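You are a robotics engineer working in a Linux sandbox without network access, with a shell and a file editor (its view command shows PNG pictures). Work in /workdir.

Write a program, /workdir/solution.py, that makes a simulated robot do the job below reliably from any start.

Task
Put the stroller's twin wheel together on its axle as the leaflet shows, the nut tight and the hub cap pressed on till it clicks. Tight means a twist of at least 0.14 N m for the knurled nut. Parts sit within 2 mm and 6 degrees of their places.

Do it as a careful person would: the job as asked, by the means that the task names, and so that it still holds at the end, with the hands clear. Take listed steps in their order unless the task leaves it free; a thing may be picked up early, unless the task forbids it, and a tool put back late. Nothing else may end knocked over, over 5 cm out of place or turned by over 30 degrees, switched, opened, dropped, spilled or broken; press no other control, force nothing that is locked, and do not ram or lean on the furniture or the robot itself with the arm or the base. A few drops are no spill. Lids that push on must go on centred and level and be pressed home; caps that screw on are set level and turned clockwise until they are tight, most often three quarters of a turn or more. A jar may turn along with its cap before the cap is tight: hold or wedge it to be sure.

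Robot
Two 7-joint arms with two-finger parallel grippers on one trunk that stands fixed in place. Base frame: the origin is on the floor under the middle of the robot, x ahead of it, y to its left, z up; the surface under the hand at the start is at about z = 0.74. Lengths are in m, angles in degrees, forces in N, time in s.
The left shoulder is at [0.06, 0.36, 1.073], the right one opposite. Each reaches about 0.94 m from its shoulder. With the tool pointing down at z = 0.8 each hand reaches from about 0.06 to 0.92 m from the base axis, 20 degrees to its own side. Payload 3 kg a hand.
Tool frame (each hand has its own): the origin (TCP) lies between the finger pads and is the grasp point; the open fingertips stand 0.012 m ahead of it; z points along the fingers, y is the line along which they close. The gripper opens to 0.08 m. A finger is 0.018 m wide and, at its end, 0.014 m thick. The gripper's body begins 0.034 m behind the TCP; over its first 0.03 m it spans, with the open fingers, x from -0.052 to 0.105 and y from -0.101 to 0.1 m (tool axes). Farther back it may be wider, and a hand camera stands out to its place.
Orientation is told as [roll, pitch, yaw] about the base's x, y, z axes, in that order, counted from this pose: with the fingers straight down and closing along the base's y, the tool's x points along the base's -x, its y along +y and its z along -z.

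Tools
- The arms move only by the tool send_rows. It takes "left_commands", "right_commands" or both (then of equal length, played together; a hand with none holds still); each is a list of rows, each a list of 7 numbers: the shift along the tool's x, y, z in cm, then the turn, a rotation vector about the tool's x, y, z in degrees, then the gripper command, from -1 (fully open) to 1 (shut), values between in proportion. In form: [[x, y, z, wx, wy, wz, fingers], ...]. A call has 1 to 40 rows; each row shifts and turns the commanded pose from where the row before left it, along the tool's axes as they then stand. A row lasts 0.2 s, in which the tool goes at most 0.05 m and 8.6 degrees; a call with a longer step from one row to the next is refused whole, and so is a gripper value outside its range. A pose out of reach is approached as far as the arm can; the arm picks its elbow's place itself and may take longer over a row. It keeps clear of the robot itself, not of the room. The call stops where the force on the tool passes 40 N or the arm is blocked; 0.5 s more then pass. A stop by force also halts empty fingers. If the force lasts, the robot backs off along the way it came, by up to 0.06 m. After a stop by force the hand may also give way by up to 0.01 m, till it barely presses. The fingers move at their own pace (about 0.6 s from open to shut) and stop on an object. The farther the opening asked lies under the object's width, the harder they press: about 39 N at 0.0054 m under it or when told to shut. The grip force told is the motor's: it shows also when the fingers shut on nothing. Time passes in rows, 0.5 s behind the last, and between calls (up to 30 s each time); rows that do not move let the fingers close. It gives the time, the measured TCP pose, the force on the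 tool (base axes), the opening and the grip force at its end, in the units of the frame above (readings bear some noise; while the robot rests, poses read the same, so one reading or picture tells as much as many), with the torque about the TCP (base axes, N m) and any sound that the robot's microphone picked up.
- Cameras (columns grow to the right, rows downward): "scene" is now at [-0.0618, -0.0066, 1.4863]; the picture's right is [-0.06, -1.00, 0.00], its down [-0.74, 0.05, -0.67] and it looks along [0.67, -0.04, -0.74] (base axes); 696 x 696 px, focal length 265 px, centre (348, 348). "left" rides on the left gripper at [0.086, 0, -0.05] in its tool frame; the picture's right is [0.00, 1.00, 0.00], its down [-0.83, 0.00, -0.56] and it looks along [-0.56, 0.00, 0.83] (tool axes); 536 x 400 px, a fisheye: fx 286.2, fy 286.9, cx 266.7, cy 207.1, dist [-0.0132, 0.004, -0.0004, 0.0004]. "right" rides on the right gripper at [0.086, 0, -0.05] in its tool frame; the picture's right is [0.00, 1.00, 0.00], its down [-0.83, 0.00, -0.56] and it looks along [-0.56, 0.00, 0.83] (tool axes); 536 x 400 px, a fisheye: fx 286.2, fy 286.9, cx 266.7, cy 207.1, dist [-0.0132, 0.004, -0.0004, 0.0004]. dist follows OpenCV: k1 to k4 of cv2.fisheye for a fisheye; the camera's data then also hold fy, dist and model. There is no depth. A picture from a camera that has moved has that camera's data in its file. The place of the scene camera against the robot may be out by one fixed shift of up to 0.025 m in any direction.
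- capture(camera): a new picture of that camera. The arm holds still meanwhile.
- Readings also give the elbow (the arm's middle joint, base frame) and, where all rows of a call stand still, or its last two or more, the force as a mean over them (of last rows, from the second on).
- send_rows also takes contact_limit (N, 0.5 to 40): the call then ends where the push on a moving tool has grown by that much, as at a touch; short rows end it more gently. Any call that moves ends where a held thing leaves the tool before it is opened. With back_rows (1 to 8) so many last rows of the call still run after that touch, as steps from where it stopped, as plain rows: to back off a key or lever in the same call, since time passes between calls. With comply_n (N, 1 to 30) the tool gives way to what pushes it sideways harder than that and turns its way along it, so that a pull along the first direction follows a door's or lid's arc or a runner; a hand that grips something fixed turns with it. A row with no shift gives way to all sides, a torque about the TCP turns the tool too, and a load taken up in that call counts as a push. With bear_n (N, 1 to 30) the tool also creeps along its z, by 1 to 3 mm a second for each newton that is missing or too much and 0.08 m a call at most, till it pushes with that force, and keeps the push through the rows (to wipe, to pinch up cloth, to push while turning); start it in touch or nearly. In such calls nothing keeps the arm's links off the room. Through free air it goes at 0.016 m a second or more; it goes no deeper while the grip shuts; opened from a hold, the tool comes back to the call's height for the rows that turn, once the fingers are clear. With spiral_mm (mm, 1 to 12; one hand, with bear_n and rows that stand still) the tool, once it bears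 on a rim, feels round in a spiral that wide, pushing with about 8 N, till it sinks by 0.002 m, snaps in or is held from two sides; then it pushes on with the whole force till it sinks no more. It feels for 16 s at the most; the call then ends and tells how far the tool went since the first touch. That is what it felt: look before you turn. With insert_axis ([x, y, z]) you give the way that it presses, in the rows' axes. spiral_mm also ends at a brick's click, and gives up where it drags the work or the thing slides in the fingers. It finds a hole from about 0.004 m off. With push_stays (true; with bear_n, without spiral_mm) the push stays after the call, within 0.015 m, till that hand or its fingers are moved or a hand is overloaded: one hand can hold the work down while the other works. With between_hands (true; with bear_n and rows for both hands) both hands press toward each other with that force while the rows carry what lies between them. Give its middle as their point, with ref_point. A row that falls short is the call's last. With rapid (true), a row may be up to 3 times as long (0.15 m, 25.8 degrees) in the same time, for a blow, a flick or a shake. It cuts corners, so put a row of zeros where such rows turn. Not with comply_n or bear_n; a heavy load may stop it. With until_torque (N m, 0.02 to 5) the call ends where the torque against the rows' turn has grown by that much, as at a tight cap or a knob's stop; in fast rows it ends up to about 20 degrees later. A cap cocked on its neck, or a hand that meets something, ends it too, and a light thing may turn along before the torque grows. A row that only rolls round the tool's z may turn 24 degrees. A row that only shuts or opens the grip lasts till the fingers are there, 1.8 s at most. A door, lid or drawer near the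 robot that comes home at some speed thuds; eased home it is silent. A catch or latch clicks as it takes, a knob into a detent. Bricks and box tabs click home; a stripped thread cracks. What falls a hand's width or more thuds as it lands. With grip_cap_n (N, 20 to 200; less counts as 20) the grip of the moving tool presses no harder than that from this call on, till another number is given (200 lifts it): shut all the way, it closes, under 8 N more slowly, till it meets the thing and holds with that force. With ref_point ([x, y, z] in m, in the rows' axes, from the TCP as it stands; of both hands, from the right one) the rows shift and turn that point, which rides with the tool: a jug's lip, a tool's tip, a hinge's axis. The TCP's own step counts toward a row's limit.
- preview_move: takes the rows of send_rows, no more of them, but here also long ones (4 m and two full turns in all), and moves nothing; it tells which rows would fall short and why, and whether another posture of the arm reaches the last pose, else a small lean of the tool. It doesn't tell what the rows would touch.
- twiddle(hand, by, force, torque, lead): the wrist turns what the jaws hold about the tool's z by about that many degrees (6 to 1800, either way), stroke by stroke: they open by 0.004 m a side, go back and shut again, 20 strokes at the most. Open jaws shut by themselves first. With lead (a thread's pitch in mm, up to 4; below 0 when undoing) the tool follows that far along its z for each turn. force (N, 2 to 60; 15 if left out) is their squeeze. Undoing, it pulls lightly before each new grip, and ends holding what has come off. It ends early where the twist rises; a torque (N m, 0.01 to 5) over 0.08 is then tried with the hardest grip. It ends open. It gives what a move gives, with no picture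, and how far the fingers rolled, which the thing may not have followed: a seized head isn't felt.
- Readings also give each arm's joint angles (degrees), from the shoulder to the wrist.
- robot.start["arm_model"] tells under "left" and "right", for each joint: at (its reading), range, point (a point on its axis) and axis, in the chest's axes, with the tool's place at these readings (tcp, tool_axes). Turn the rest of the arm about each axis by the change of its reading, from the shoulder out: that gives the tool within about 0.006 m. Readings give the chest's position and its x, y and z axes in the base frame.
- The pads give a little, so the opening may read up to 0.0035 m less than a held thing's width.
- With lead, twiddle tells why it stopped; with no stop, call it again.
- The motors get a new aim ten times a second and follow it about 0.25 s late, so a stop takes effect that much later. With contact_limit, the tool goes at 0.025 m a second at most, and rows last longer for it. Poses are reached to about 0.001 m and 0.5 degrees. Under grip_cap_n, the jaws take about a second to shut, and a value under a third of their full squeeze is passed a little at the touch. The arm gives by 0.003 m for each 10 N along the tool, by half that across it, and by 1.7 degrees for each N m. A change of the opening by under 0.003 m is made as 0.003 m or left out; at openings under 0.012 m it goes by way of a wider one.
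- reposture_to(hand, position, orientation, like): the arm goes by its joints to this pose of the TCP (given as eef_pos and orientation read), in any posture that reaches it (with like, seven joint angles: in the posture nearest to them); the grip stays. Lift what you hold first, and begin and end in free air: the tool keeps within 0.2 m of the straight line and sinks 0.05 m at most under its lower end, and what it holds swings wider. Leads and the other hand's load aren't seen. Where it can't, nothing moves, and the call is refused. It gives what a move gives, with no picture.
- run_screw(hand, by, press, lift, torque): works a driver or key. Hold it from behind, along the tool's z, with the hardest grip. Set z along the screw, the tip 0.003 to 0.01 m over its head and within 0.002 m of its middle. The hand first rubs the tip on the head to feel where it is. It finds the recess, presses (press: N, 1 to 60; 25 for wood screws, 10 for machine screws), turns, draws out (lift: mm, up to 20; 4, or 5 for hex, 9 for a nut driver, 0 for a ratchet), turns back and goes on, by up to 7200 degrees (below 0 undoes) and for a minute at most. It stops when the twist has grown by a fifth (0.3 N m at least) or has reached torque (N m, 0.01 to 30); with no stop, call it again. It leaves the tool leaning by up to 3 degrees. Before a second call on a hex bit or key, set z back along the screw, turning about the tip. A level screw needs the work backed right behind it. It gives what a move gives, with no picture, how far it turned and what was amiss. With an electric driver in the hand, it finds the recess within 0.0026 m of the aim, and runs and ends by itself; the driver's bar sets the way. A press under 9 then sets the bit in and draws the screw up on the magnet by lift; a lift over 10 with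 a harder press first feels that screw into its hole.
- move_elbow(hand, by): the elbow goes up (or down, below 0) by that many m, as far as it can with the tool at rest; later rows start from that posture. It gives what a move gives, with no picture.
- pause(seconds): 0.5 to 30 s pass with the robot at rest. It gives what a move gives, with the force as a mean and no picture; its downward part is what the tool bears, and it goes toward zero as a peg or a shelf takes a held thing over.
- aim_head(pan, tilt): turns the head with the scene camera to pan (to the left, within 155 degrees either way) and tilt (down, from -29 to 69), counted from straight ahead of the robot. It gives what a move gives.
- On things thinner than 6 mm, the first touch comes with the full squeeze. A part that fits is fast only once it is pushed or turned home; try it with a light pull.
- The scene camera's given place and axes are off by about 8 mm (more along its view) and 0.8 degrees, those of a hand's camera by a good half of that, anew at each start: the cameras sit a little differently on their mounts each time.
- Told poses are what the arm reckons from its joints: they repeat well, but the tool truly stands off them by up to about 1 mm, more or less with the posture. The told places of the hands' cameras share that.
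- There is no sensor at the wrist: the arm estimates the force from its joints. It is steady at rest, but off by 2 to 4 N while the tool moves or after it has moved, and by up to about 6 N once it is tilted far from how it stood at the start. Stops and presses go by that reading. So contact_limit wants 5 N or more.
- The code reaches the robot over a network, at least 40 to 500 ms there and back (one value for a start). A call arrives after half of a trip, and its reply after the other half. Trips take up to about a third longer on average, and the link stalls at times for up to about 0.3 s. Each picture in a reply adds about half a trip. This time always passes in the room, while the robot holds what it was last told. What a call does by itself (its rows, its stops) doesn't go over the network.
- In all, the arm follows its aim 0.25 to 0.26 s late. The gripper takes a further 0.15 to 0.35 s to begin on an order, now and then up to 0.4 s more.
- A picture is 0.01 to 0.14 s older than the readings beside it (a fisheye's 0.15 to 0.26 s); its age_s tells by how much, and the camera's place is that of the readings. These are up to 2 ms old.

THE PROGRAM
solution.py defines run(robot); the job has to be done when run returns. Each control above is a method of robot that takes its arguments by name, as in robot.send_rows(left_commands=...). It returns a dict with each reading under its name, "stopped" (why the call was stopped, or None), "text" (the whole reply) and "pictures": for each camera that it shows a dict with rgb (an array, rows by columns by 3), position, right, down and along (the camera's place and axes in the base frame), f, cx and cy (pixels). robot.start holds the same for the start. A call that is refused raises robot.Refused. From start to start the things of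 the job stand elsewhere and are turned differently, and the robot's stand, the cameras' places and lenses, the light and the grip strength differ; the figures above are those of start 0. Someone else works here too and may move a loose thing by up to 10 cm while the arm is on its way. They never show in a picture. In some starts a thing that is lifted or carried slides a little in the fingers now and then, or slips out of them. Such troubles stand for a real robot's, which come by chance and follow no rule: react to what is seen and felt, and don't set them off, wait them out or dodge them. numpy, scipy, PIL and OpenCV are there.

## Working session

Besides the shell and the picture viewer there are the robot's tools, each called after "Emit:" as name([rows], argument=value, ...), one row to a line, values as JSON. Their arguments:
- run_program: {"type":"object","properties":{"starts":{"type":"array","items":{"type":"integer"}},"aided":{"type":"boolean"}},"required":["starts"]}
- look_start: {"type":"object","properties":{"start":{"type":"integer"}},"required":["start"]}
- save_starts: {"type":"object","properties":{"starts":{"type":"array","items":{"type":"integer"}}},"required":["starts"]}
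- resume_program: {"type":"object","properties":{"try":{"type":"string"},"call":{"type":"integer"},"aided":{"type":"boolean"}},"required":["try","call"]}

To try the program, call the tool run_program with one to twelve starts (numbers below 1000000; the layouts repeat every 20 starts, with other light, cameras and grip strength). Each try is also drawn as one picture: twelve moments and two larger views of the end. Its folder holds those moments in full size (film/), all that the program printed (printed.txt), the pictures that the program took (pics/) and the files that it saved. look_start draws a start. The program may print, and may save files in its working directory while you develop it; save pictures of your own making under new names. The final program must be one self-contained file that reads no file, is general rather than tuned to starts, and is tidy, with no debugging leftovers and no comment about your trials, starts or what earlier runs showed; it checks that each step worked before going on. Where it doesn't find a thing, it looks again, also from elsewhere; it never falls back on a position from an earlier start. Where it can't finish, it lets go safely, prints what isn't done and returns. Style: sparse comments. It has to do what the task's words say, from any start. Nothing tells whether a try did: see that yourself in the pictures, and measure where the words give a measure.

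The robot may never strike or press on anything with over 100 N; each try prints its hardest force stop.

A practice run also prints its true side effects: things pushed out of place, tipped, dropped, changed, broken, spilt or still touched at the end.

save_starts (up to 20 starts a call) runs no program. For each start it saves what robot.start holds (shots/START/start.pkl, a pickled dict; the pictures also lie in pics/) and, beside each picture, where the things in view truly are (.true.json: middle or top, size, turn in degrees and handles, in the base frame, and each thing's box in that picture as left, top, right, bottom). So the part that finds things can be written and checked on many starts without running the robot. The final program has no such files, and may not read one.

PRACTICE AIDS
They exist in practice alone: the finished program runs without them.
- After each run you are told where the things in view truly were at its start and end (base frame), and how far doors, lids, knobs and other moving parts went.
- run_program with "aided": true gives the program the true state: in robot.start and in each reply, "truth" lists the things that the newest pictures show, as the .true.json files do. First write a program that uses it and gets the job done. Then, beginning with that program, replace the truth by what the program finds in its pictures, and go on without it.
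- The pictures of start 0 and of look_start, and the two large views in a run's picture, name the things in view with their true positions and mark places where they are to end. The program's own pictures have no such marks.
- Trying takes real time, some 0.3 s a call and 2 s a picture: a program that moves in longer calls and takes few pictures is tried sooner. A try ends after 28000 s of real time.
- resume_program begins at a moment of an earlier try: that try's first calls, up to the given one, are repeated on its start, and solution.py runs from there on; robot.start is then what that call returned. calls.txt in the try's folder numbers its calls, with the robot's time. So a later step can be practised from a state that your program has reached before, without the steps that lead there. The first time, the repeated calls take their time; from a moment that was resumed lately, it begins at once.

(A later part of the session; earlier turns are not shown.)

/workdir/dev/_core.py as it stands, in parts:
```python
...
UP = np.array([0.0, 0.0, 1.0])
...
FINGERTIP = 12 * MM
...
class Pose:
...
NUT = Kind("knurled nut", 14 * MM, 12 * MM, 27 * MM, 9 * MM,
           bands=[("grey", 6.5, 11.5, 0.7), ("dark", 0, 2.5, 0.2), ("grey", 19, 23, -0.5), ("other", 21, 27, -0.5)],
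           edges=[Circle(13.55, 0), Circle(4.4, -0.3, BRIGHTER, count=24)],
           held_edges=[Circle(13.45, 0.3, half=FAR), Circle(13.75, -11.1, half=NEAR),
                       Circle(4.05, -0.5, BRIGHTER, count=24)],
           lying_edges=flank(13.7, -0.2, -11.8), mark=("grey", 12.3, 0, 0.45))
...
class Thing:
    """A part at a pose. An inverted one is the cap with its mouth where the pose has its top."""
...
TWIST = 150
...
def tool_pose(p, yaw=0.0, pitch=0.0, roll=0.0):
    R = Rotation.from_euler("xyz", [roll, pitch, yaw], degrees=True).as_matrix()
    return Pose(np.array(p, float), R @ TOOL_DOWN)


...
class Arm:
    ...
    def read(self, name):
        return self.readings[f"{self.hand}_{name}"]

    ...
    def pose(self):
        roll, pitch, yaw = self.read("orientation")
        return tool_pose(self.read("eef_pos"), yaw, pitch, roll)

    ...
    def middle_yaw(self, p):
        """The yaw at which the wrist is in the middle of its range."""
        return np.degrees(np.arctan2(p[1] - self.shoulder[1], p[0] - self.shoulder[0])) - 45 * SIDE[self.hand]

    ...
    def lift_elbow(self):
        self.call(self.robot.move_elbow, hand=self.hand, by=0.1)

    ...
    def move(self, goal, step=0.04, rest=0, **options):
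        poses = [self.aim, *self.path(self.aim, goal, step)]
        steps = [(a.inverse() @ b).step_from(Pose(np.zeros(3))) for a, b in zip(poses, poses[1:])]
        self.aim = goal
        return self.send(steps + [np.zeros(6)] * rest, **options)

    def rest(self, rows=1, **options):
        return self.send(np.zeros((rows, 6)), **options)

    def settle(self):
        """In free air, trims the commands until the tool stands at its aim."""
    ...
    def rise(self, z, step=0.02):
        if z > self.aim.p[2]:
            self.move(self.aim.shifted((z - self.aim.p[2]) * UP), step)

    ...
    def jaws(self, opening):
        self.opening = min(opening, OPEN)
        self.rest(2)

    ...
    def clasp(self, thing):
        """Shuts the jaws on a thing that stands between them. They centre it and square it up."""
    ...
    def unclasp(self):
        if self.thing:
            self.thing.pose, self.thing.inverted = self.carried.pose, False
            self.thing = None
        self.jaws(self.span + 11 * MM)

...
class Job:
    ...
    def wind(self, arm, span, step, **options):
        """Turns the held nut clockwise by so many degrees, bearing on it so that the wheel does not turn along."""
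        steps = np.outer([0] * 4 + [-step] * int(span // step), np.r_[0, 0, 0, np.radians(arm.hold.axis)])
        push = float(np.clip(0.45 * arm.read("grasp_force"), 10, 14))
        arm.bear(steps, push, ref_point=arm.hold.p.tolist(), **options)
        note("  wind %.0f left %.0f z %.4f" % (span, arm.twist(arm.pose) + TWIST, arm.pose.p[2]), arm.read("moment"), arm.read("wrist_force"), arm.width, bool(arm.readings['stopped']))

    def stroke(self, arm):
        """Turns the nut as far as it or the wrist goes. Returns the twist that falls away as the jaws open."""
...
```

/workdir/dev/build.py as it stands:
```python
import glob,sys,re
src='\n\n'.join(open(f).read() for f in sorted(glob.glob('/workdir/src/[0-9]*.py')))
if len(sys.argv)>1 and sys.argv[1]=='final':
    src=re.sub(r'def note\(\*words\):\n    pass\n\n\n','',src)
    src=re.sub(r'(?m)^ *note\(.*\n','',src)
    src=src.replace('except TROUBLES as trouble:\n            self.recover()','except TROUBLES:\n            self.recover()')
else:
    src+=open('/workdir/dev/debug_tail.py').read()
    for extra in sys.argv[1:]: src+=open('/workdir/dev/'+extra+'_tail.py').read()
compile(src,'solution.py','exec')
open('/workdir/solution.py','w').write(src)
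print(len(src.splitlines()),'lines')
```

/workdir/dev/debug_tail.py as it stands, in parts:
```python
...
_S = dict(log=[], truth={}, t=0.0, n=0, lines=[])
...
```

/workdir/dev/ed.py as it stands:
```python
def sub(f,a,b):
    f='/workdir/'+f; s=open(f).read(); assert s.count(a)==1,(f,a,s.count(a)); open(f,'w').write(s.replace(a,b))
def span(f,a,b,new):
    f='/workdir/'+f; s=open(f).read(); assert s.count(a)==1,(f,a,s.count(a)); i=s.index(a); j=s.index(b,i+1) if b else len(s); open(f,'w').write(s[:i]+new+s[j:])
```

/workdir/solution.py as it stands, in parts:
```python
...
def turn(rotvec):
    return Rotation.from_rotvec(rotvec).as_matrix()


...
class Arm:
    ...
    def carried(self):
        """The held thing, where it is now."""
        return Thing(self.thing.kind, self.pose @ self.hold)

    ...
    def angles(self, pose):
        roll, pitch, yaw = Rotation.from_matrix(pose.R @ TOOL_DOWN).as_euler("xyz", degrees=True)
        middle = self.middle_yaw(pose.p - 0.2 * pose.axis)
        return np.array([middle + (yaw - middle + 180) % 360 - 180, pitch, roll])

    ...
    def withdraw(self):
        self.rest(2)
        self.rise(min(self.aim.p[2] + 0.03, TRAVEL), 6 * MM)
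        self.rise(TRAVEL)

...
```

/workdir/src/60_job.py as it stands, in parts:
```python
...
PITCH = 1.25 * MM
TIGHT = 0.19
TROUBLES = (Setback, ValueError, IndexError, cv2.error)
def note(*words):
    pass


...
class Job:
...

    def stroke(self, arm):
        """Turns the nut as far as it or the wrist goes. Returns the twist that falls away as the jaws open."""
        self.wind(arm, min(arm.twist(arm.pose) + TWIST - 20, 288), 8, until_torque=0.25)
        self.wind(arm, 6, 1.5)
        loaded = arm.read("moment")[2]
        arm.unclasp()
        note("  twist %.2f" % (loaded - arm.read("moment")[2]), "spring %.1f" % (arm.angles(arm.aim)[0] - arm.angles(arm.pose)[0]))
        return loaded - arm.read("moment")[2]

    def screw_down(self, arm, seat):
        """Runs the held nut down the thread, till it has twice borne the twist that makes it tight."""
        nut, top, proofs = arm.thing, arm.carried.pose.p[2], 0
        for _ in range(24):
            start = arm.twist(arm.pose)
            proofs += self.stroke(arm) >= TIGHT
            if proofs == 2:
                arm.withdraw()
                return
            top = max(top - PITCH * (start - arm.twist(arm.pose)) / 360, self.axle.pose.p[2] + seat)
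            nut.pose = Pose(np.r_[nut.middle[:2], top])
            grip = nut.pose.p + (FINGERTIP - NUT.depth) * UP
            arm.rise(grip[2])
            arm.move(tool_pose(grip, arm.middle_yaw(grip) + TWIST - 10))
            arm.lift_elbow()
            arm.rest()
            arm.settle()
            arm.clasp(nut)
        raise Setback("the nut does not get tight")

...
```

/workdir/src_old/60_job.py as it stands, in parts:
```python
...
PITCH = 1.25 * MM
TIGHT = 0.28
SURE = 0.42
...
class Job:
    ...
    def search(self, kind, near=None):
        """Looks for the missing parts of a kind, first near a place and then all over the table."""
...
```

```bash
cd /workdir/dev
cat pics.py; ls ../runs/035_start706/pics | wc -l; ls ../runs/035_start713/pics | wc -l; grep -v -E "send_rows$|capture$" ../runs/035_start706/calls.txt | tail -42 | tr '\n' ';'; echo; grep -c move_elbow ../runs/0{29,30,35}*/calls.txt | sed 's/.*start//; s/.calls.txt//' | tr '\n' ' '
```

```text
import sys,glob,cv2,numpy as np
from data import sheet,label
run,a,b,step,cols,size=sys.argv[1],*map(int,sys.argv[2:7])
f=sorted(glob.glob(f'/workdir/runs/{run}/pics/*.png'),key=lambda x:int(x.split('/')[-1].split('_')[0]))
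f=[x for x in f if a<=int(x.split('/')[-1].split('_')[0])<=b][::step]
ims=[label(cv2.resize(cv2.imread(x),(size,size*400//536),interpolation=cv2.INTER_AREA),x.split('/')[-1][:-4]) for x in f]
print(len(ims)); sheet(ims,cols,'/tmp/a.png')
254
792
30 39.5 s reposture_to;40 50.0 s reposture_to;48 60.4 s reposture_to;52 67.3 s reposture_to;115 159.4 s reposture_to;152 219.2 s reposture_to;467 686.4 s reposture_to;498 728.6 s reposture_to;528 767.4 s reposture_to;559 815.0 s reposture_to;586 849.8 s reposture_to;595 860.5 s reposture_to;640 938.3 s move_elbow;653 966.1 s move_elbow;665 981.6 s move_elbow;675 997.0 s move_elbow;688 1026.6 s move_elbow;701 1056.0 s move_elbow;714 1086.8 s move_elbow;727 1113.9 s move_elbow;737 1127.6 s move_elbow;756 1156.8 s reposture_to;
500:10 501:9 502:12 503:11 504:10 505:11 506:10 507:10 508:8 509:10 510:8 518:10 511:10 512:9 513:11 514:10 515:10 516:8 517:13 519:9 523:8 528:9 530:10 538:9 700:10 702:18 703:8 705:15 706:9 708:10 710:12 713:0 715:9 716:8 718:11 719:11 
```

```bash
cd /workdir/dev; sed -n 615,756p ../runs/035_start706/calls.txt | awk '{printf "%s:%s(%.1f) ", $1, substr($4,1,4), $2-p; p=$2} END{print ""}'; ls ../runs/035_start706/pics | grep png | tail -28 | tr '\n' ' '; echo; grep -n "twist\|wind" ../runs/028_start407/log.txt | cut -c1-150 | tail -36
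```

```text
615:send(892.4) 616:send(2.2) 617:send(2.0) 618:send(2.1) 619:send(2.1) 620:send(1.0) 621:capt(0.2) 622:send(1.3) 623:send(1.0) 624:send(1.1) 625:capt(0.1) 626:send(1.7) 627:send(1.1) 628:send(1.1) 629:send(1.0) 630:send(1.1) 631:send(1.0) 632:send(2.6) 633:send(1.0) 634:capt(0.2) 635:send(8.2) 636:send(2.3) 637:send(1.8) 638:send(0.9) 639:send(7.9) 640:move(0.9) 641:send(0.9) 642:send(1.0) 643:send(1.1) 644:send(1.0) 645:send(1.2) 646:send(1.1) 647:send(1.4) 648:send(8.4) 649:send(2.2) 650:send(1.7) 651:send(0.8) 652:send(6.1) 653:move(0.9) 654:send(0.9) 655:send(1.0) 656:send(1.1) 657:send(1.1) 658:send(1.0) 659:send(1.5) 660:send(1.9) 661:send(2.2) 662:send(1.9) 663:send(0.9) 664:send(1.0) 665:move(1.0) 666:send(0.8) 667:send(1.1) 668:send(1.0) 669:send(1.3) 670:send(3.7) 671:send(2.2) 672:send(1.9) 673:send(0.9) 674:send(1.6) 675:move(0.9) 676:send(0.9) 677:send(1.1) 678:send(1.0) 679:send(1.1) 680:send(1.0) 681:send(1.1) 682:send(1.4) 683:send(8.1) 684:send(2.2) 685:send(1.7) 686:send(0.9) 687:send(7.8) 688:move(1.3) 689:send(0.8) 690:send(1.1) 691:send(1.0) 692:send(1.1) 693:send(1.0) 694:send(1.1) 695:send(1.4) 696:send(8.1) 697:send(2.2) 698:send(1.9) 699:send(0.9) 700:send(7.8) 701:move(1.0) 702:send(0.8) 703:send(1.1) 704:send(1.0) 705:send(1.1) 706:send(1.0) 707:send(1.1) 708:send(1.4) 709:send(9.7) 710:send(2.3) 711:send(1.6) 712:send(0.9) 713:send(7.8) 714:move(1.0) 715:send(0.8) 716:send(1.1) 717:send(1.0) 718:send(1.1) 719:send(1.0) 720:send(1.1) 721:send(1.4) 722:send(8.1) 723:send(2.3) 724:send(2.5) 725:send(0.8) 726:send(4.7) 727:move(1.2) 728:send(0.9) 729:send(1.0) 730:send(1.0) 731:send(1.5) 732:send(2.1) 733:send(2.3) 734:send(1.8) 735:send(0.9) 736:send(1.2) 737:move(1.0) 738:send(0.9) 739:send(1.0) 740:send(1.0) 741:send(1.1) 742:send(1.1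) 743:send(1.0) 744:send(1.5) 745:send(5.9) 746:send(2.3) 747:send(2.3) 748:send(1.0) 749:send(1.8) 750:send(0.9) 751:send(1.4) 752:send(1.0) 753:capt(0.2) 754:send(1.7) 755:send(1.8) 756:repo(1.3) 
583_left.png 586_left.png 590_left.png 594_left.png 598_left.png 614_left.png 618_left.png 625_left.png 632_left.png 636_left.png 643_right.png 646_right.png 650_right.png 653_right.png 658_right.png 675_right.png 679_right.png 688_right.png 812_right.png 817_right.png 821_right.png 824_right.png 828_right.png 843_right.png 847_right.png 857_right.png 867_right.png 871_right.png 
201: 956 #666 p118   wind 270 left 26 z 0.8778 [0.26, 0.2, -0.02] [-7.3, -2.6, 14.0] 0.0269 False
202: 958 #667 p118   wind 6 left 21 z 0.8777 [0.19, 0.27, -0.12] [-7.0, -2.4, 14.1] 0.0269 False
203: 960 #668 p118   twist 0.00 spring -0.0
204: 988 #678 p118   wind 270 left 26 z 0.8754 [-0.14, 0.3, 0.19] [1.3, -1.5, 13.1] 0.0269 False
205: 990 #679 p118   wind 6 left 20 z 0.8752 [0.1, 0.07, 0.03] [-0.9, -2.3, 12.7] 0.0269 False
206: 992 #680 p118   twist 0.00 spring 0.0
207:1017 #691 p118   wind 270 left 26 z 0.8737 [0.08, 0.06, 0.13] [-3.3, -3.7, 14.6] 0.0269 False
208:1019 #692 p118   wind 6 left 20 z 0.8736 [0.19, 0.12, 0.08] [-2.3, -3.2, 12.4] 0.0269 False
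209:1021 #693 p118   twist 0.02 spring 0.0
210:1042 #703 p118   wind 270 left 213 z 0.8751 [0.2, 0.04, 0.06] [-0.9, 0.0, 0.7] 0.0269 True
211:1044 #704 p118   wind 6 left 207 z 0.8751 [0.02, 0.16, -0.03] [-4.8, -3.3, 13.9] 0.0269 False
212:1046 #705 p118   twist 0.00 spring 0.0
213:1065 #714 p118   wind 270 left 26 z 0.8738 [-0.24, 0.15, 0.13] [-4.0, -1.9, 13.7] 0.0269 False
214:1067 #715 p118   wind 6 left 20 z 0.8738 [-0.19, 0.18, 0.12] [-3.6, -1.6, 15.0] 0.0269 False
215:1069 #716 p118   twist -0.01 spring 0.0
216:1098 #727 p118   wind 270 left 26 z 0.8708 [0.06, 0.41, 0.01] [-5.8, -1.4, 14.0] 0.0254 False
217:1100 #728 p118   wind 6 left 20 z 0.8707 [0.07, 0.23, 0.0] [-5.9, -0.1, 12.9] 0.0254 False
218:1102 #729 p118   twist 0.02 spring 0.0
219:1128 #740 p118   wind 270 left 26 z 0.8719 [-0.22, 0.2, -0.07] [-1.0, -3.3, 15.0] 0.0254 False
220:1130 #741 p118   wind 6 left 20 z 0.8718 [-0.11, 0.17, 0.1] [-2.3, -3.3, 14.1] 0.0254 False
221:1132 #742 p118   twist 0.02 spring 0.0
222:1157 #753 p118   wind 270 left 26 z 0.8708 [-0.14, 0.29, -0.04] [-7.0, -4.7, 15.4] 0.0254 False
223:1159 #754 p118   wind 6 left 21 z 0.8708 [-0.17, 0.26, -0.08] [-2.8, -3.0, 13.1] 0.0254 False
224:1161 #755 p118   twist 0.02 spring 0.0
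225:1186 #766 p118   wind 270 left 97 z 0.8704 [-0.04, 0.08, -0.06] [0.8, 1.6, 0.2] 0.0254 True
226:1188 #767 p118   wind 6 left 91 z 0.8703 [0.05, 0.15, 0.19] [-4.7, -3.9, 14.0] 0.0254 False
227:1190 #768 p118   twist 0.24 spring -0.1
228:1205 #777 p118   wind 270 left 267 z 0.8694 [0.12, -0.14, -0.02] [-2.8, 0.5, 0.7] 0.0254 True
229:1207 #778 p118   wind 6 left 263 z 0.8693 [-0.08, 0.0, 0.63] [-4.4, -2.5, 12.8] 0.0257 False
230:1210 #779 p118   twist 0.64 spring -0.4
```

```bash
cd /workdir/dev; cat > nut_tail.py <<'E'


def _say(arm, tag):
    print(tag, arm.read('eef_pos'), arm.read('orientation'), 'F', arm.read('wrist_force'), 'M', arm.read('moment'), 'w', arm.width, arm.read('grasp_force'), np.round(arm.read('joint angles')).astype(int).tolist(), (arm.readings.get('stopped') or '')[:70], arm.readings.get('heard') or '')
def _nuts(arm):
    arm.robot.capture(camera=arm.hand)
    print('   ', [(t['name'][-5:], t['centre'], t['yaw'], t['tilt']) for t in _S['now'] if t['name'] in ('knurled nut', 'axle wheel')])
def _nut(self):
    arm = min(self.arms, key=lambda a: a.width); arm.opening = 0
    print(arm.hand, arm.readings['text'][:600]); _say(arm, 'start'); _nuts(arm)
    arm.span = NUT.width; arm.jaws(0.038); _say(arm, 'open'); _nuts(arm)
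    t = [t for t in _S['now'] if t['name'] == 'knurled nut'][0]
    nut = Thing(NUT, Pose(np.r_[arm.pose.p[:2], t['centre'][2] + 0.006]))
    for _ in range(4):
        grip = nut.pose.p + (FINGERTIP - NUT.depth) * UP
        arm.rise(grip[2]); arm.move(tool_pose(grip, arm.middle_yaw(grip) + TWIST - 10)); arm.lift_elbow(); arm.rest(); arm.settle(); arm.clasp(nut)
        _say(arm, 'clasped'); tw = self.stroke(arm); _say(arm, 'after %.2f' % tw); _nuts(arm)
        if tw > 0.5: break
Job.work = _nut
Job.park = lambda *a: None
E
cd ..; python3 dev/build.py nut
```

```text
1957 lines
```

Emit:
resume_program(try="035_start706", call=746, aided=true)

```text
start 706: the program ran to its end; ended at 1233 s after 51 calls; force stops 0; side effects: none; picture: runs/036_start706/film.png
truly, at the start (base frame, m): axle wheel middle [0.482, -0.117, 0.804], turned -137.0 degrees; brake ring middle [0.405, 0.034, 0.744], turned 23.0 degrees; nylon washer middle [0.573, 0.16, 0.759], turned -90.0 degrees; ball bearing middle [0.643, 0.195, 0.761], turned -90.0 degrees; spacer sleeve middle [0.633, 0.151, 0.761], turned 81.0 degrees; ball bearing middle [0.643, 0.255, 0.761], turned -90.0 degrees; nylon washer middle [0.573, 0.215, 0.759], turned -90.0 degrees; loose wheel middle [0.693, -0.265, 0.763], turned -70.0 degrees; nylon washer middle [0.573, 0.27, 0.759], turned -90.0 degrees; leg bracket middle [0.71, 0.062, 0.766], turned -14.0 degrees; knurled nut middle [0.509, 0.018, 0.756], turned 118.0 degrees; hub cap middle [0.574, -0.418, 0.765], turned 104.0 degrees; blue work board middle [0.658, -0.065, 0.749], turned -90.0 degrees; orange toddler top middle [0.929, 0.318, 0.764], its own corners (two of the hem, then the upper outer ends) [[0.942, 0.414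, 0.745], [1.017, 0.232, 0.743], [0.953, 0.275, 0.748], [0.874, 0.312, 0.743]], the middle of its top edge [0.995, 0.342, 0.741], 20% lying open
truly, at the end (base frame, m): axle wheel middle [0.613, -0.066, 0.807], turned -147.0 degrees; brake ring middle [0.614, -0.066, 0.78], turned 9.0 degrees; nylon washer middle [0.614, -0.066, 0.785], turned -126.0 degrees; ball bearing middle [0.613, -0.066, 0.79], turned -104.0 degrees; spacer sleeve middle [0.613, -0.066, 0.805], turned -29.0 degrees; ball bearing middle [0.613, -0.066, 0.819], turned -134.0 degrees; nylon washer middle [0.613, -0.066, 0.824], turned -73.0 degrees; loose wheel middle [0.613, -0.066, 0.838], turned -22.0 degrees; nylon washer middle [0.613, -0.066, 0.853], turned -130.0 degrees; leg bracket middle [0.613, -0.065, 0.805], turned -101.0 degrees; knurled nut middle [0.613, -0.066, 0.862], turned -53.0 degrees; hub cap middle [0.575, -0.418, 0.765], turned 104.0 degrees; blue work board middle [0.659, -0.065, 0.749], turned -90.0 degrees; twin wheel leaflet middle [0.936, -0.038, 0.873], turned -92.0 degrees
orce: 0.0
left_joint angles: [-2.3, -10.9, -0.3, 145.7, 0.0, 45.0, -92.7]
left_elbow: [0.0809, 0.3612, 1.399]
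right_eef_pos: [0.6133, -0.0673, 0.8719]
right_orientation: [0.4, -0.3, 76.2]
right_wrist_force: [-8.9, -6.5, 11.8]
right_moment: [0.02, -0.14, 0.16]
right_grip_width: 0.0272
right_grasp_force: 27.0
right_joint angles: [34.4, 28.6, -7.0, 110.1, 5.7, 41.8, -52.3]
right_elbow: [0.25, -0.242, 1.
start [0.6133, -0.0673, 0.8719] [0.4, -0.3, 76.2] F [-8.9, -6.5, 11.8] M [0.02, -0.14, 0.16] w 0.0272 27.0 [34, 29, -7, 110, 6, 42, -52]  
    [('wheel', [0.613, -0.066, 0.807], -148.0, 0), ('d nut', [0.614, -0.066, 0.864], 123.0, 0)]
open [0.6129, -0.0675, 0.8717] [0.2, -0.3, 76.2] F [-1.0, -1.2, -1.0] M [0.09, -0.03, 0.15] w 0.0382 0.1 [34, 28, -7, 110, 6, 41, -52]  
    [('wheel', [0.613, -0.066, 0.807], -148.0, 0), ('d nut', [0.613, -0.066, 0.864], 123.0, 0)]
clasped [0.6123, -0.0667, 0.8725] [0.0, -0.3, -147.1] F [-1.0, 1.2, 0.7] M [-0.01, -0.03, 0.1] w 0.0272 27.6 [10, 30, 19, 110, -14, 43, -176]  
after 0.03 [0.6137, -0.0671, 0.8703] [0.2, -0.2, -56.7] F [-0.8, -0.6, -0.3] M [0.13, -0.15, 0.14] w 0.0382 0.1 [52, 31, -26, 110, 19, 43, 72]  
    [('wheel', [0.613, -0.066, 0.807], -148.0, 0), ('d nut', [0.613, -0.066, 0.863], -146.0, 0)]
clasped [0.6131, -0.0658, 0.8712] [0.0, -0.3, -147.0] F [-1.9, 1.8, 0.5] M [0.09, -0.11, -0.06] w 0.0272 26.8 [19, 29, 9, 110, -7, 42, -180]  
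after 0.01 [0.6135, -0.0661, 0.8704] [-0.4, 0.1, 150.4] F [0.1, -1.6, -0.7] M [0.21, 0.16, 0.1] w 0.0382 0.2 [28, 28, 0, 111, 0, 41, -123]  
    [('wheel', [0.613, -0.066, 0.807], -148.0, 0), ('d nut', [0.613, -0.066, 0.863], 151.0, 0)]
clasped [0.6132, -0.0657, 0.8704] [0.0, -0.1, -146.9] F [0.3, -0.7, -0.2] M [0.07, 0.02, -0.13] w 0.026 27.1 [16, 29, 13, 110, -10, 42, -179]  
after 0.02 [0.6136, -0.0657, 0.87] [0.0, 0.2, -164.3] F [-0.3, -1.1, -0.8] M [-0.02, 0.07, 0.14] w 0.0385 0.0 [18, 29, 11, 110, -8, 41, -163]  
    [('wheel', [0.613, -0.066, 0.807], -148.0, 0), ('d nut', [0.613, -0.066, 0.863], 128.0, 0)]
clasped [0.6134, -0.0654, 0.8702] [-0.1, -0.1, -147.0] F [0.7, 0.5, -0.3] M [0.04, 0.17, 0.07] w 0.027 27.3 [14, 30, 14, 110, -10, 42, -178]  
after 0.22 [0.6139, -0.0658, 0.8671] [0.0, -2.4, 14.7] F [0.5, 0.3, 0.7] M [-0.17, 0.11, 0.18] w 0.0375 0.1 [45, 30, -18, 112, 13, 38, 5]  
    [('wheel', [0.613, -0.066, 0.807], -147.0, 0), ('d nut', [0.613, -0.066, 0.862], -53.0, 0)]
The twin wheel is assembled, with the nut tight and the cap clicked on.
cpu 0 s; flags:  spirals 0
```

```bash
cd /workdir/dev; cat > twists.py <<'E'
import glob,re,sys
for f in sorted(glob.glob('/workdir/runs/0*/log.txt')):
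    run=f.split('/')[-2]
    if int(run[:3])<int(sys.argv[1]) or int(run[:3])==36: continue
    out=[];w=None;part='';rise=[]
    for l in open(f):
        if ' == ' in l: part=l.split()[-1]
        m=re.search(r'wind (\d+) left (-?\d+)',l)
        if m and int(m.group(1))>6: w=int(m.group(1))+20-int(m.group(2))
        m=re.search(r'twist (\S+) spring (\S+)',l)
        if m and float(m.group(1))>0.06: out.append('%d:%s/%s'%(w,m.group(1),m.group(2)))
        elif m: out.append('.')
        m=re.search(r'on axle (\S+)',l)
        if m and part=='nut': rise.append(m.group(1))
    if out: print(run[:3]+run[9:],''.join(o if o=='.' else ' '+o+' ' for o in out),'rise',*rise)
E
python3 twists.py 19
cat > say_tail.py <<'E'


def run(robot):
    print([(k, v) for k, v in robot.start.items() if k.startswith('right_')])
E
cd ..; python3 dev/build.py say
```

```text
01915 ......... 218:0.18/0.0  14:0.42/-0.1  15:0.52/-0.1  rise -1.2
0192 .......... 263:0.37/-0.2  1:0.34/-0.1  rise -0.2
01922 ........ 130:0.18/-0.1  3:0.23/-0.1  4:0.24/-0.1  rise 0.0
01927 ........ 92:0.29/-0.1  2:0.28/-0.1  rise -0.5
01929 ........ 181:0.22/-0.1  11:0.45/0.0  rise -0.3
01930 ....... 264:0.30/-0.1  2:0.19/-0.1  rise -0.7
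01932 ........... 182:0.25/0.1  6:0.31/-0.1  rise -0.2
01933 ........ 170:0.20/-0.1  5:0.25/0.0  rise -0.9
01936 ........... 46:0.40/-0.1  4:0.37/0.0  rise -1.4
02110 .......... 17:0.13/0.0 . 21:0.18/-0.1  30:0.33/-0.3  1:0.19/0.0  rise -1.6
02112 .......... 128:0.23/-0.0  3:0.31/-0.1  rise 0.1
02115 ........ 103:0.23/-0.1  19:0.44/-0.1  rise -0.5
0212 ........... 51:0.23/0.0  15:0.33/-0.1  rise -0.0
02130 ...... 264:0.07/0.0  264:0.24/0.0  4:0.30/-0.1  rise -1.5
0214 ....... 263:0.19/-0.1  2:0.44/-0.1  rise -0.0
02143 ....... 264:0.25/0.0  2:0.28/-0.1  rise 0.2
02163 .......... 121:0.24/0.0  10:0.15/-0.0  9:0.17/0.0  1:0.30/-0.1  rise -0.2
0217 ........ 141:0.52/-0.2  9:0.46/-0.2  rise -0.6
022200 .......... 55:0.38/-0.1  16:0.31/0.0  rise -0.4
022201 .......... 263:0.42/-0.2  142:0.50/-0.1  rise 0.9
022205 ........ 264:0.22/0.0  5:0.28/-0.1  rise 0.0
022206 ......... 162:0.11/0.0  6:0.67/-0.5  8:0.60/0.1  rise -2.0
022208 ....... 263:0.54/-0.2  0:0.38/0.0  rise -0.2
022211 ........ 71:0.29/0.0  4:0.19/-0.1  rise 0.5
022213 .......... 176:0.53/-0.2  0:0.45/-0.1  rise -0.4
022216 ............ 81:0.24/0.0  1:0.39/-0.1  rise -0.9
022217 ........... 62:0.22/0.0 . 25:0.48/-0.4  rise -0.7
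022219 ........... 164:0.57/-0.2  0:0.25/-0.1  rise 0.1
0223 .......... 46:0.25/0.0  4:0.22/0.0  rise -0.5
02283 ........ 264:0.21/0.0  7:0.50/-0.1  rise 0.2
028308 ....... 263:0.39/-0.1  0:0.34/-0.1  rise -1.3
028310 ....... 264:0.25/-0.1  10:0.50/-0.2  rise -0.8
028318 ........ 210:0.23/0.0  0:0.38/-0.1  rise -0.8
028404 ......... 42:0.49/-0.1  0:0.57/-0.2  rise 0.2
028407 ........ 193:0.24/-0.1  23:0.64/-0.4  rise -0.4
028412 .......... 81:0.25/0.0  2:0.41/-0.1  rise 0.6
028420 ......... 155:0.55/-0.2  19:0.55/-0.2  rise -0.0
028422 ....... 263:0.24/-0.1  1:0.25/-0.1  rise 0.2
028423 .......... 227:0.52/-0.1  1:0.65/-0.2  rise -0.6
028429 ....... 262:0.25/0.0  3:0.69/-0.2  rise -0.1
028431 ......... 192:0.16/-0.1  18:0.22/-0.1  22:0.25/0.0  rise -0.9
028435 .......... 232:0.22/0.0  22:0.42/-0.1  rise -1.1
1941 lines
```

Emit:
resume_program(try="035_start706", call=747)

```text
start 706: the program ran to its end; ended at 1146 s after 0 calls; force stops 0; side effects: none; picture: runs/037_start706/film.png
truly, at the start (base frame, m): axle wheel middle [0.482, -0.117, 0.804], turned -137.0 degrees; brake ring middle [0.405, 0.034, 0.744], turned 23.0 degrees; nylon washer middle [0.573, 0.16, 0.759], turned -90.0 degrees; ball bearing middle [0.643, 0.195, 0.761], turned -90.0 degrees; spacer sleeve middle [0.633, 0.151, 0.761], turned 81.0 degrees; ball bearing middle [0.643, 0.255, 0.761], turned -90.0 degrees; nylon washer middle [0.573, 0.215, 0.759], turned -90.0 degrees; loose wheel middle [0.693, -0.265, 0.763], turned -70.0 degrees; nylon washer middle [0.573, 0.27, 0.759], turned -90.0 degrees; leg bracket middle [0.71, 0.062, 0.766], turned -14.0 degrees; knurled nut middle [0.509, 0.018, 0.756], turned 118.0 degrees; hub cap middle [0.574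, -0.418, 0.765], turned 104.0 degrees; blue work board middle [0.658, -0.065, 0.749], turned -90.0 degrees; orange toddler top middle [0.929, 0.318, 0.764], its own corners (two of the hem, then the upper outer ends) [[0.942, 0.414, 0.745], [1.017, 0.232, 0.743], [0.953, 0.275, 0.748], [0.874, 0.312, 0.743]], the middle of its top edge [0.995, 0.342, 0.741], 20% lying open
truly, at the end (base frame, m): axle wheel middle [0.613, -0.066, 0.807], turned -148.0 degrees; brake ring middle [0.614, -0.067, 0.78], turned 8.0 degrees; loose wheel middle [0.613, -0.066, 0.838], turned -23.0 degrees; nylon washer middle [0.613, -0.066, 0.853], turned -131.0 degrees; leg bracket middle [0.613, -0.065, 0.805], turned -101.0 degrees; knurled nut middle [0.613, -0.066, 0.864], turned 123.0 degrees; hub cap middle [0.575, -0.418, 0.765], turned 104.0 degrees; blue work board middle [0.659, -0.065, 0.749], turned -90.0 degrees; twin wheel leaflet middle [0.936, -0.038, 0.873], turned -92.0 degrees
[('right_eef_pos', [0.613, -0.0672, 0.8717]), ('right_orientation', [0.2, -0.3, 76.2]), ('right_wrist_force', [-1.0, -1.1, -1.0]), ('right_mean force', [-1.26, -1.28, -1.04]), ('right_moment', [0.11, -0.07, -0.05]), ('right_grip_width', 0.0382), ('right_grasp_force', 0.0), ('right_joint angles', [34.5, 28.4, -7.0, 110.5, 5.6, 41.4, -52.1]), ('right_elbow', [0.2489, -0.2419, 1.3119])]
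```

```bash
cd /workdir; cd dev; cat > nut_tail.py <<'E'


def _nuts(arm):
    arm.robot.capture(camera=arm.hand)
    return [t['yaw'] for n in ('knurled nut', 'axle wheel') for t in _S['now'] if t['name'] == n]
def _say(arm, tag):
    print(tag, 'yaw', arm.read('orientation')[2], 'z', arm.read('eef_pos')[2], 'Fz', arm.read('wrist_force')[2], 'Mz', arm.read('moment')[2], 'j7', arm.read('joint angles')[6], 'stop' * bool(arm.readings.get('stopped')), arm.readings.get('heard') or '', *_nuts(arm))
def _nut(self):
    arm = min(self.arms, key=lambda a: a.width); arm.opening = 0.038; arm.span = NUT.width
    nut = Thing(NUT, Pose(np.r_[arm.pose.p[:2], 0.869]))
    def regrip():
        grip = nut.pose.p + (FINGERTIP - NUT.depth) * UP
        arm.rise(grip[2]); arm.move(tool_pose(grip, arm.middle_yaw(grip) + TWIST - 10)); arm.lift_elbow(); arm.rest(); arm.settle(); arm.clasp(nut)
    regrip(); self.wind(arm, 272, 8); _say(arm, 'a'); arm.unclasp(); regrip(); self.wind(arm, 176, 8); _say(arm, 'b'); arm.unclasp(); regrip()
    for k in range(22):
        self.wind(arm, 10, 2.5); _say(arm, k)
        if arm.read('moment')[2] > 1.0: break
    arm.unclasp(); _say(arm, 'open')
Job.work = _nut
Job.park = lambda *a: None
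E
cd ..; python3 dev/build.py nut
```

```text
1957 lines
```

Emit:
resume_program(try="035_start706", call=747, aided=true)

```text
start 706: the program ran to its end; ended at 1267 s after 82 calls; force stops 0; side effects: none; picture: runs/038_start706/film.png
truly, at the start (base frame, m): axle wheel middle [0.482, -0.117, 0.804], turned -137.0 degrees; brake ring middle [0.405, 0.034, 0.744], turned 23.0 degrees; nylon washer middle [0.573, 0.16, 0.759], turned -90.0 degrees; ball bearing middle [0.643, 0.195, 0.761], turned -90.0 degrees; spacer sleeve middle [0.633, 0.151, 0.761], turned 81.0 degrees; ball bearing middle [0.643, 0.255, 0.761], turned -90.0 degrees; nylon washer middle [0.573, 0.215, 0.759], turned -90.0 degrees; loose wheel middle [0.693, -0.265, 0.763], turned -70.0 degrees; nylon washer middle [0.573, 0.27, 0.759], turned -90.0 degrees; leg bracket middle [0.71, 0.062, 0.766], turned -14.0 degrees; knurled nut middle [0.509, 0.018, 0.756], turned 118.0 degrees; hub cap middle [0.574, -0.418, 0.765], turned 104.0 degrees; blue work board middle [0.658, -0.065, 0.749], turned -90.0 degrees; orange toddler top middle [0.929, 0.318, 0.764], its own corners (two of the hem, then the upper outer ends) [[0.942, 0.414, 0.745], [1.017, 0.232, 0.743], [0.953, 0.275, 0.748], [0.874, 0.312, 0.743]], the middle of its top edge [0.995, 0.342, 0.741], 20% lying open
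truly, at the end (base frame, m): axle wheel middle [0.612, -0.065, 0.807], turned -151.0 degrees; brake ring middle [0.613, -0.066, 0.78], turned 5.0 degrees; loose wheel middle [0.612, -0.066, 0.838], turned -85.0 degrees; nylon washer middle [0.613, -0.066, 0.853], turned 167.0 degrees; leg bracket middle [0.613, -0.064, 0.805], turned -112.0 degrees; knurled nut middle [0.612, -0.065, 0.862], turned -61.0 degrees; hub cap middle [0.575, -0.417, 0.765], turned 104.0 degrees; blue work board middle [0.659, -0.064, 0.749], turned -90.0 degrees; twin wheel leaflet middle [0.936, -0.038, 0.873], turned -92.0 degrees
a yaw -59.3 z 0.87 Fz 9.7 Mz 0.02 j7 74.6   -149.0 -148.0
b yaw 36.7 z 0.8683 Fz 13.6 Mz 0.06 j7 -18.6   35.0 -148.0
0 yaw -157.0 z 0.8679 Fz 11.9 Mz -0.14 j7 -169.3   25.0 -148.0
1 yaw -167.0 z 0.8678 Fz 11.2 Mz 0.16 j7 -160.0   15.0 -148.0
2 yaw -177.0 z 0.8677 Fz 13.3 Mz 0.1 j7 -150.7   6.0 -148.0
3 yaw 172.9 z 0.8677 Fz 12.9 Mz 0.02 j7 -141.6   -4.0 -148.0
4 yaw 163.1 z 0.8676 Fz 12.6 Mz 0.09 j7 -132.4   -14.0 -148.0
5 yaw 153.2 z 0.8676 Fz 12.1 Mz 0.13 j7 -123.2   -24.0 -148.0
6 yaw 143.1 z 0.8675 Fz 12.3 Mz -0.02 j7 -114.0   -34.0 -148.0
7 yaw 133.4 z 0.8675 Fz 13.2 Mz 0.23 j7 -105.0   -43.0 -148.0
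8 yaw 123.2 z 0.8665 Fz 9.5 Mz 0.28 j7 -95.9   -47.0 -148.0
9 yaw 112.9 z 0.8646 Fz 9.7 Mz 0.08 j7 -86.4   -47.0 -148.0
10 yaw 103.7 z 0.8642 Fz 11.5 Mz 0.5 j7 -77.8   -54.0 -148.0
11 yaw 94.0 z 0.8634 Fz 11.6 Mz 0.71 j7 -68.9   -57.0 -148.0
12 yaw 83.7 z 0.8633 Fz 11.5 Mz 0.56 j7 -59.2   -58.0 -149.0
13 yaw 73.7 z 0.8634 Fz 11.9 Mz 0.76 j7 -50.0   -58.0 -149.0
14 yaw 63.3 z 0.8632 Fz 13.1 Mz 0.41 j7 -40.6   -58.0 -149.0
15 yaw 53.8 z 0.8632 Fz 12.7 Mz 0.63 j7 -31.8   -58.0 -149.0
16 yaw 43.9 z 0.8634 Fz 12.2 Mz 0.58 j7 -22.7   -58.0 -149.0
17 yaw 33.7 z 0.8634 Fz 11.8 Mz 0.54 j7 -13.4   -58.0 -149.0
18 yaw 23.3 z 0.8633 Fz 14.2 Mz 0.43 j7 -3.9   -58.0 -149.0
19 yaw 13.4 z 0.8633 Fz 9.9 Mz 0.16 j7 5.3   -58.0 -149.0
20 yaw 4.2 z 0.8632 Fz 14.0 Mz 0.82 j7 13.7   -59.0 -150.0
21 yaw -6.0 z 0.8632 Fz 12.4 Mz 0.6 j7 23.2   -61.0 -151.0
open yaw -6.0 z 0.8631 Fz -0.3 Mz 0.11 j7 23.2   -61.0 -151.0
The twin wheel is assembled, with the nut tight and the cap clicked on.
cpu 0 s; flags:  spirals 0
```

```bash
cd /workdir; cp dev/final_035.py solution.py
cd dev; python3 - <<'E'
from ed import *
span('src/60_job.py','    def stroke(self, arm):','            top = max(top - PITCH','''    def stroke(self, arm, beyond):
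        """Turns the nut till it resists, and some degrees beyond. Returns the twist that falls away as the jaws open."""
        self.wind(arm, min(arm.twist(arm.pose) + TWIST - 14 - beyond, 288), 8, until_torque=0.25)
        self.wind(arm, beyond, 2)
        loaded = arm.read("moment")[2]
        arm.unclasp()
        note("  twist %.2f" % (loaded - arm.read("moment")[2]), "spring %.1f" % (arm.angles(arm.aim)[0] - arm.angles(arm.pose)[0]))
        return loaded - arm.read("moment")[2]

    def screw_down(self, arm, seat):
        """Runs the held nut down till it is tight. Joint friction can feign a twist, so it must last over strokes."""
        nut, top, borne = arm.thing, arm.carried.pose.p[2], 0.0
        for _ in range(28):
            start = arm.twist(arm.pose)
            twist = self.stroke(arm, 24 if borne else 6)
            borne = borne + twist if twist > TIGHT / 2 else 0.0
            if twist > TIGHT and borne > 4 * TIGHT:
                arm.withdraw()
                return
''')
sub('src/60_job.py','TIGHT = 0.19','TIGHT = 0.2')
E
ls ../runs/035_start713/pics | grep png | cut -d_ -f1 | sort -n | tr '\n' ' ' | cut -c1-700; python3 pics.py 035_start713 300 560 1 8 215
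```

```text
000 000 000 008 012 015 022 026 029 033 038 041 045 049 053 061 064 068 072 076 080 089 093 096 100 113 131 135 145 154 160 168 171 175 178 185 200 205 213 222 226 231 234 240 256 260 270 279 283 287 290 295 307 311 317 324 328 336 339 344 369 372 378 398 401 404 407 411 414 423 427 430 433 436 439 447 450 454 457 460 463 466 469 475 478 481 484 488 514 517 523 526 532 535 539 569 572 577 580 584 587 590 593 596 599 607 610 613 616 619 622 625 628 631 635 640 643 648 653 659 662 666 669 678 682 686 689 692 695 702 706 709 712 715 718 722 725 729 733 736 739 743 774 777 781 784 792 795 800 830 834 839 842 845 848 852 855 858 861 868 872 875 878 882 885 888 891 894 899 904 907 911 917 924 927 
43
```

View /tmp/a.png

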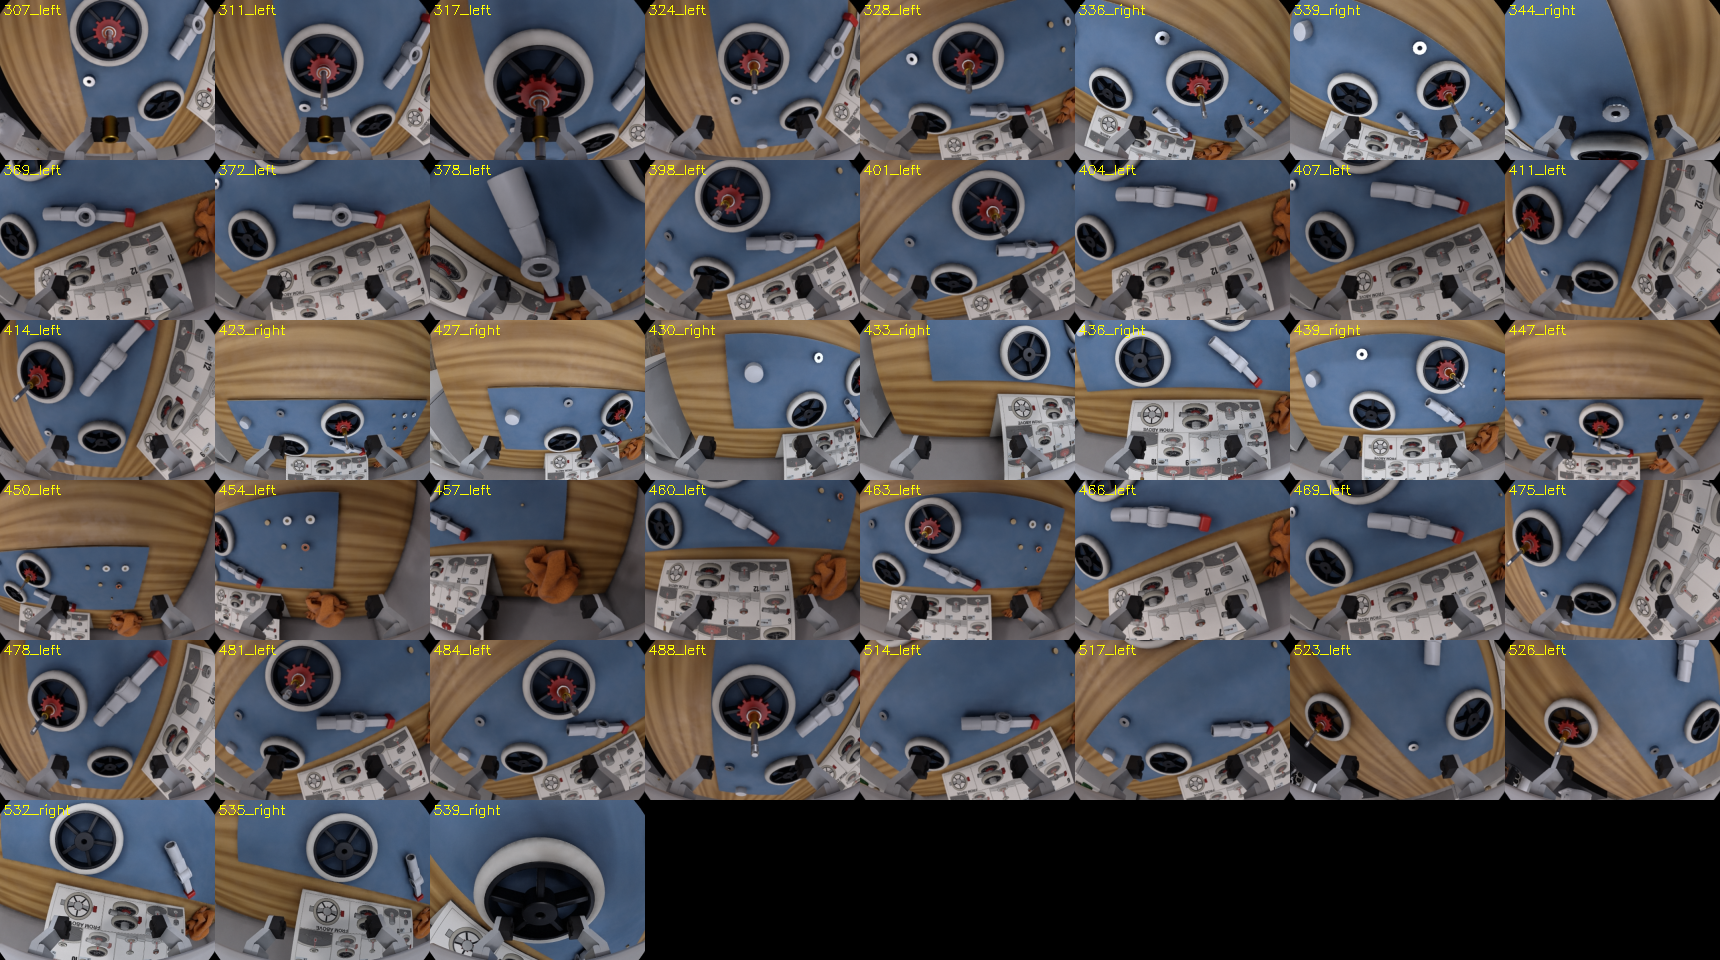

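```bash
cd /workdir/dev; sed -n 344,366p ../runs/035_start713/calls.txt | tr '\n' ';'; python3 - <<'E'
import cv2,numpy as np
P='/workdir/runs/035_start713/pics/'
def c(n,x,y,w=130,h=75,s=3.2): 
    im=cv2.imread(P+n+'.png')[max(y-h,0):y+h,max(x-w,0):x+w]; im=cv2.resize(im,None,fx=s,fy=s,interpolation=cv2.INTER_CUBIC)
    return cv2.copyMakeBorder(im,0,480-im.shape[0],0,832-im.shape[1],0)
a=np.vstack([np.hstack([c('404_left',230,95),c('407_left',300,90)]),np.hstack([c('369_left',230,140),c('398_left',350,210)])])
cv2.imwrite('/tmp/a.png',a)
E
```

```text
344 457.9 s send_rows;345 459.4 s send_rows;346 460.5 s send_rows;347 462.2 s send_rows;348 463.2 s send_rows;349 464.9 s send_rows;350 465.9 s send_rows;351 467.8 s send_rows;352 469.6 s send_rows;353 470.5 s send_rows;354 470.6 s capture;355 471.8 s send_rows;356 472.7 s send_rows;357 472.8 s capture;358 474.7 s send_rows;359 475.7 s send_rows;360 475.7 s capture;361 476.7 s send_rows;362 477.7 s send_rows;363 477.7 s capture;364 479.8 s send_rows;365 481.1 s send_rows;366 482.1 s send_rows;
```

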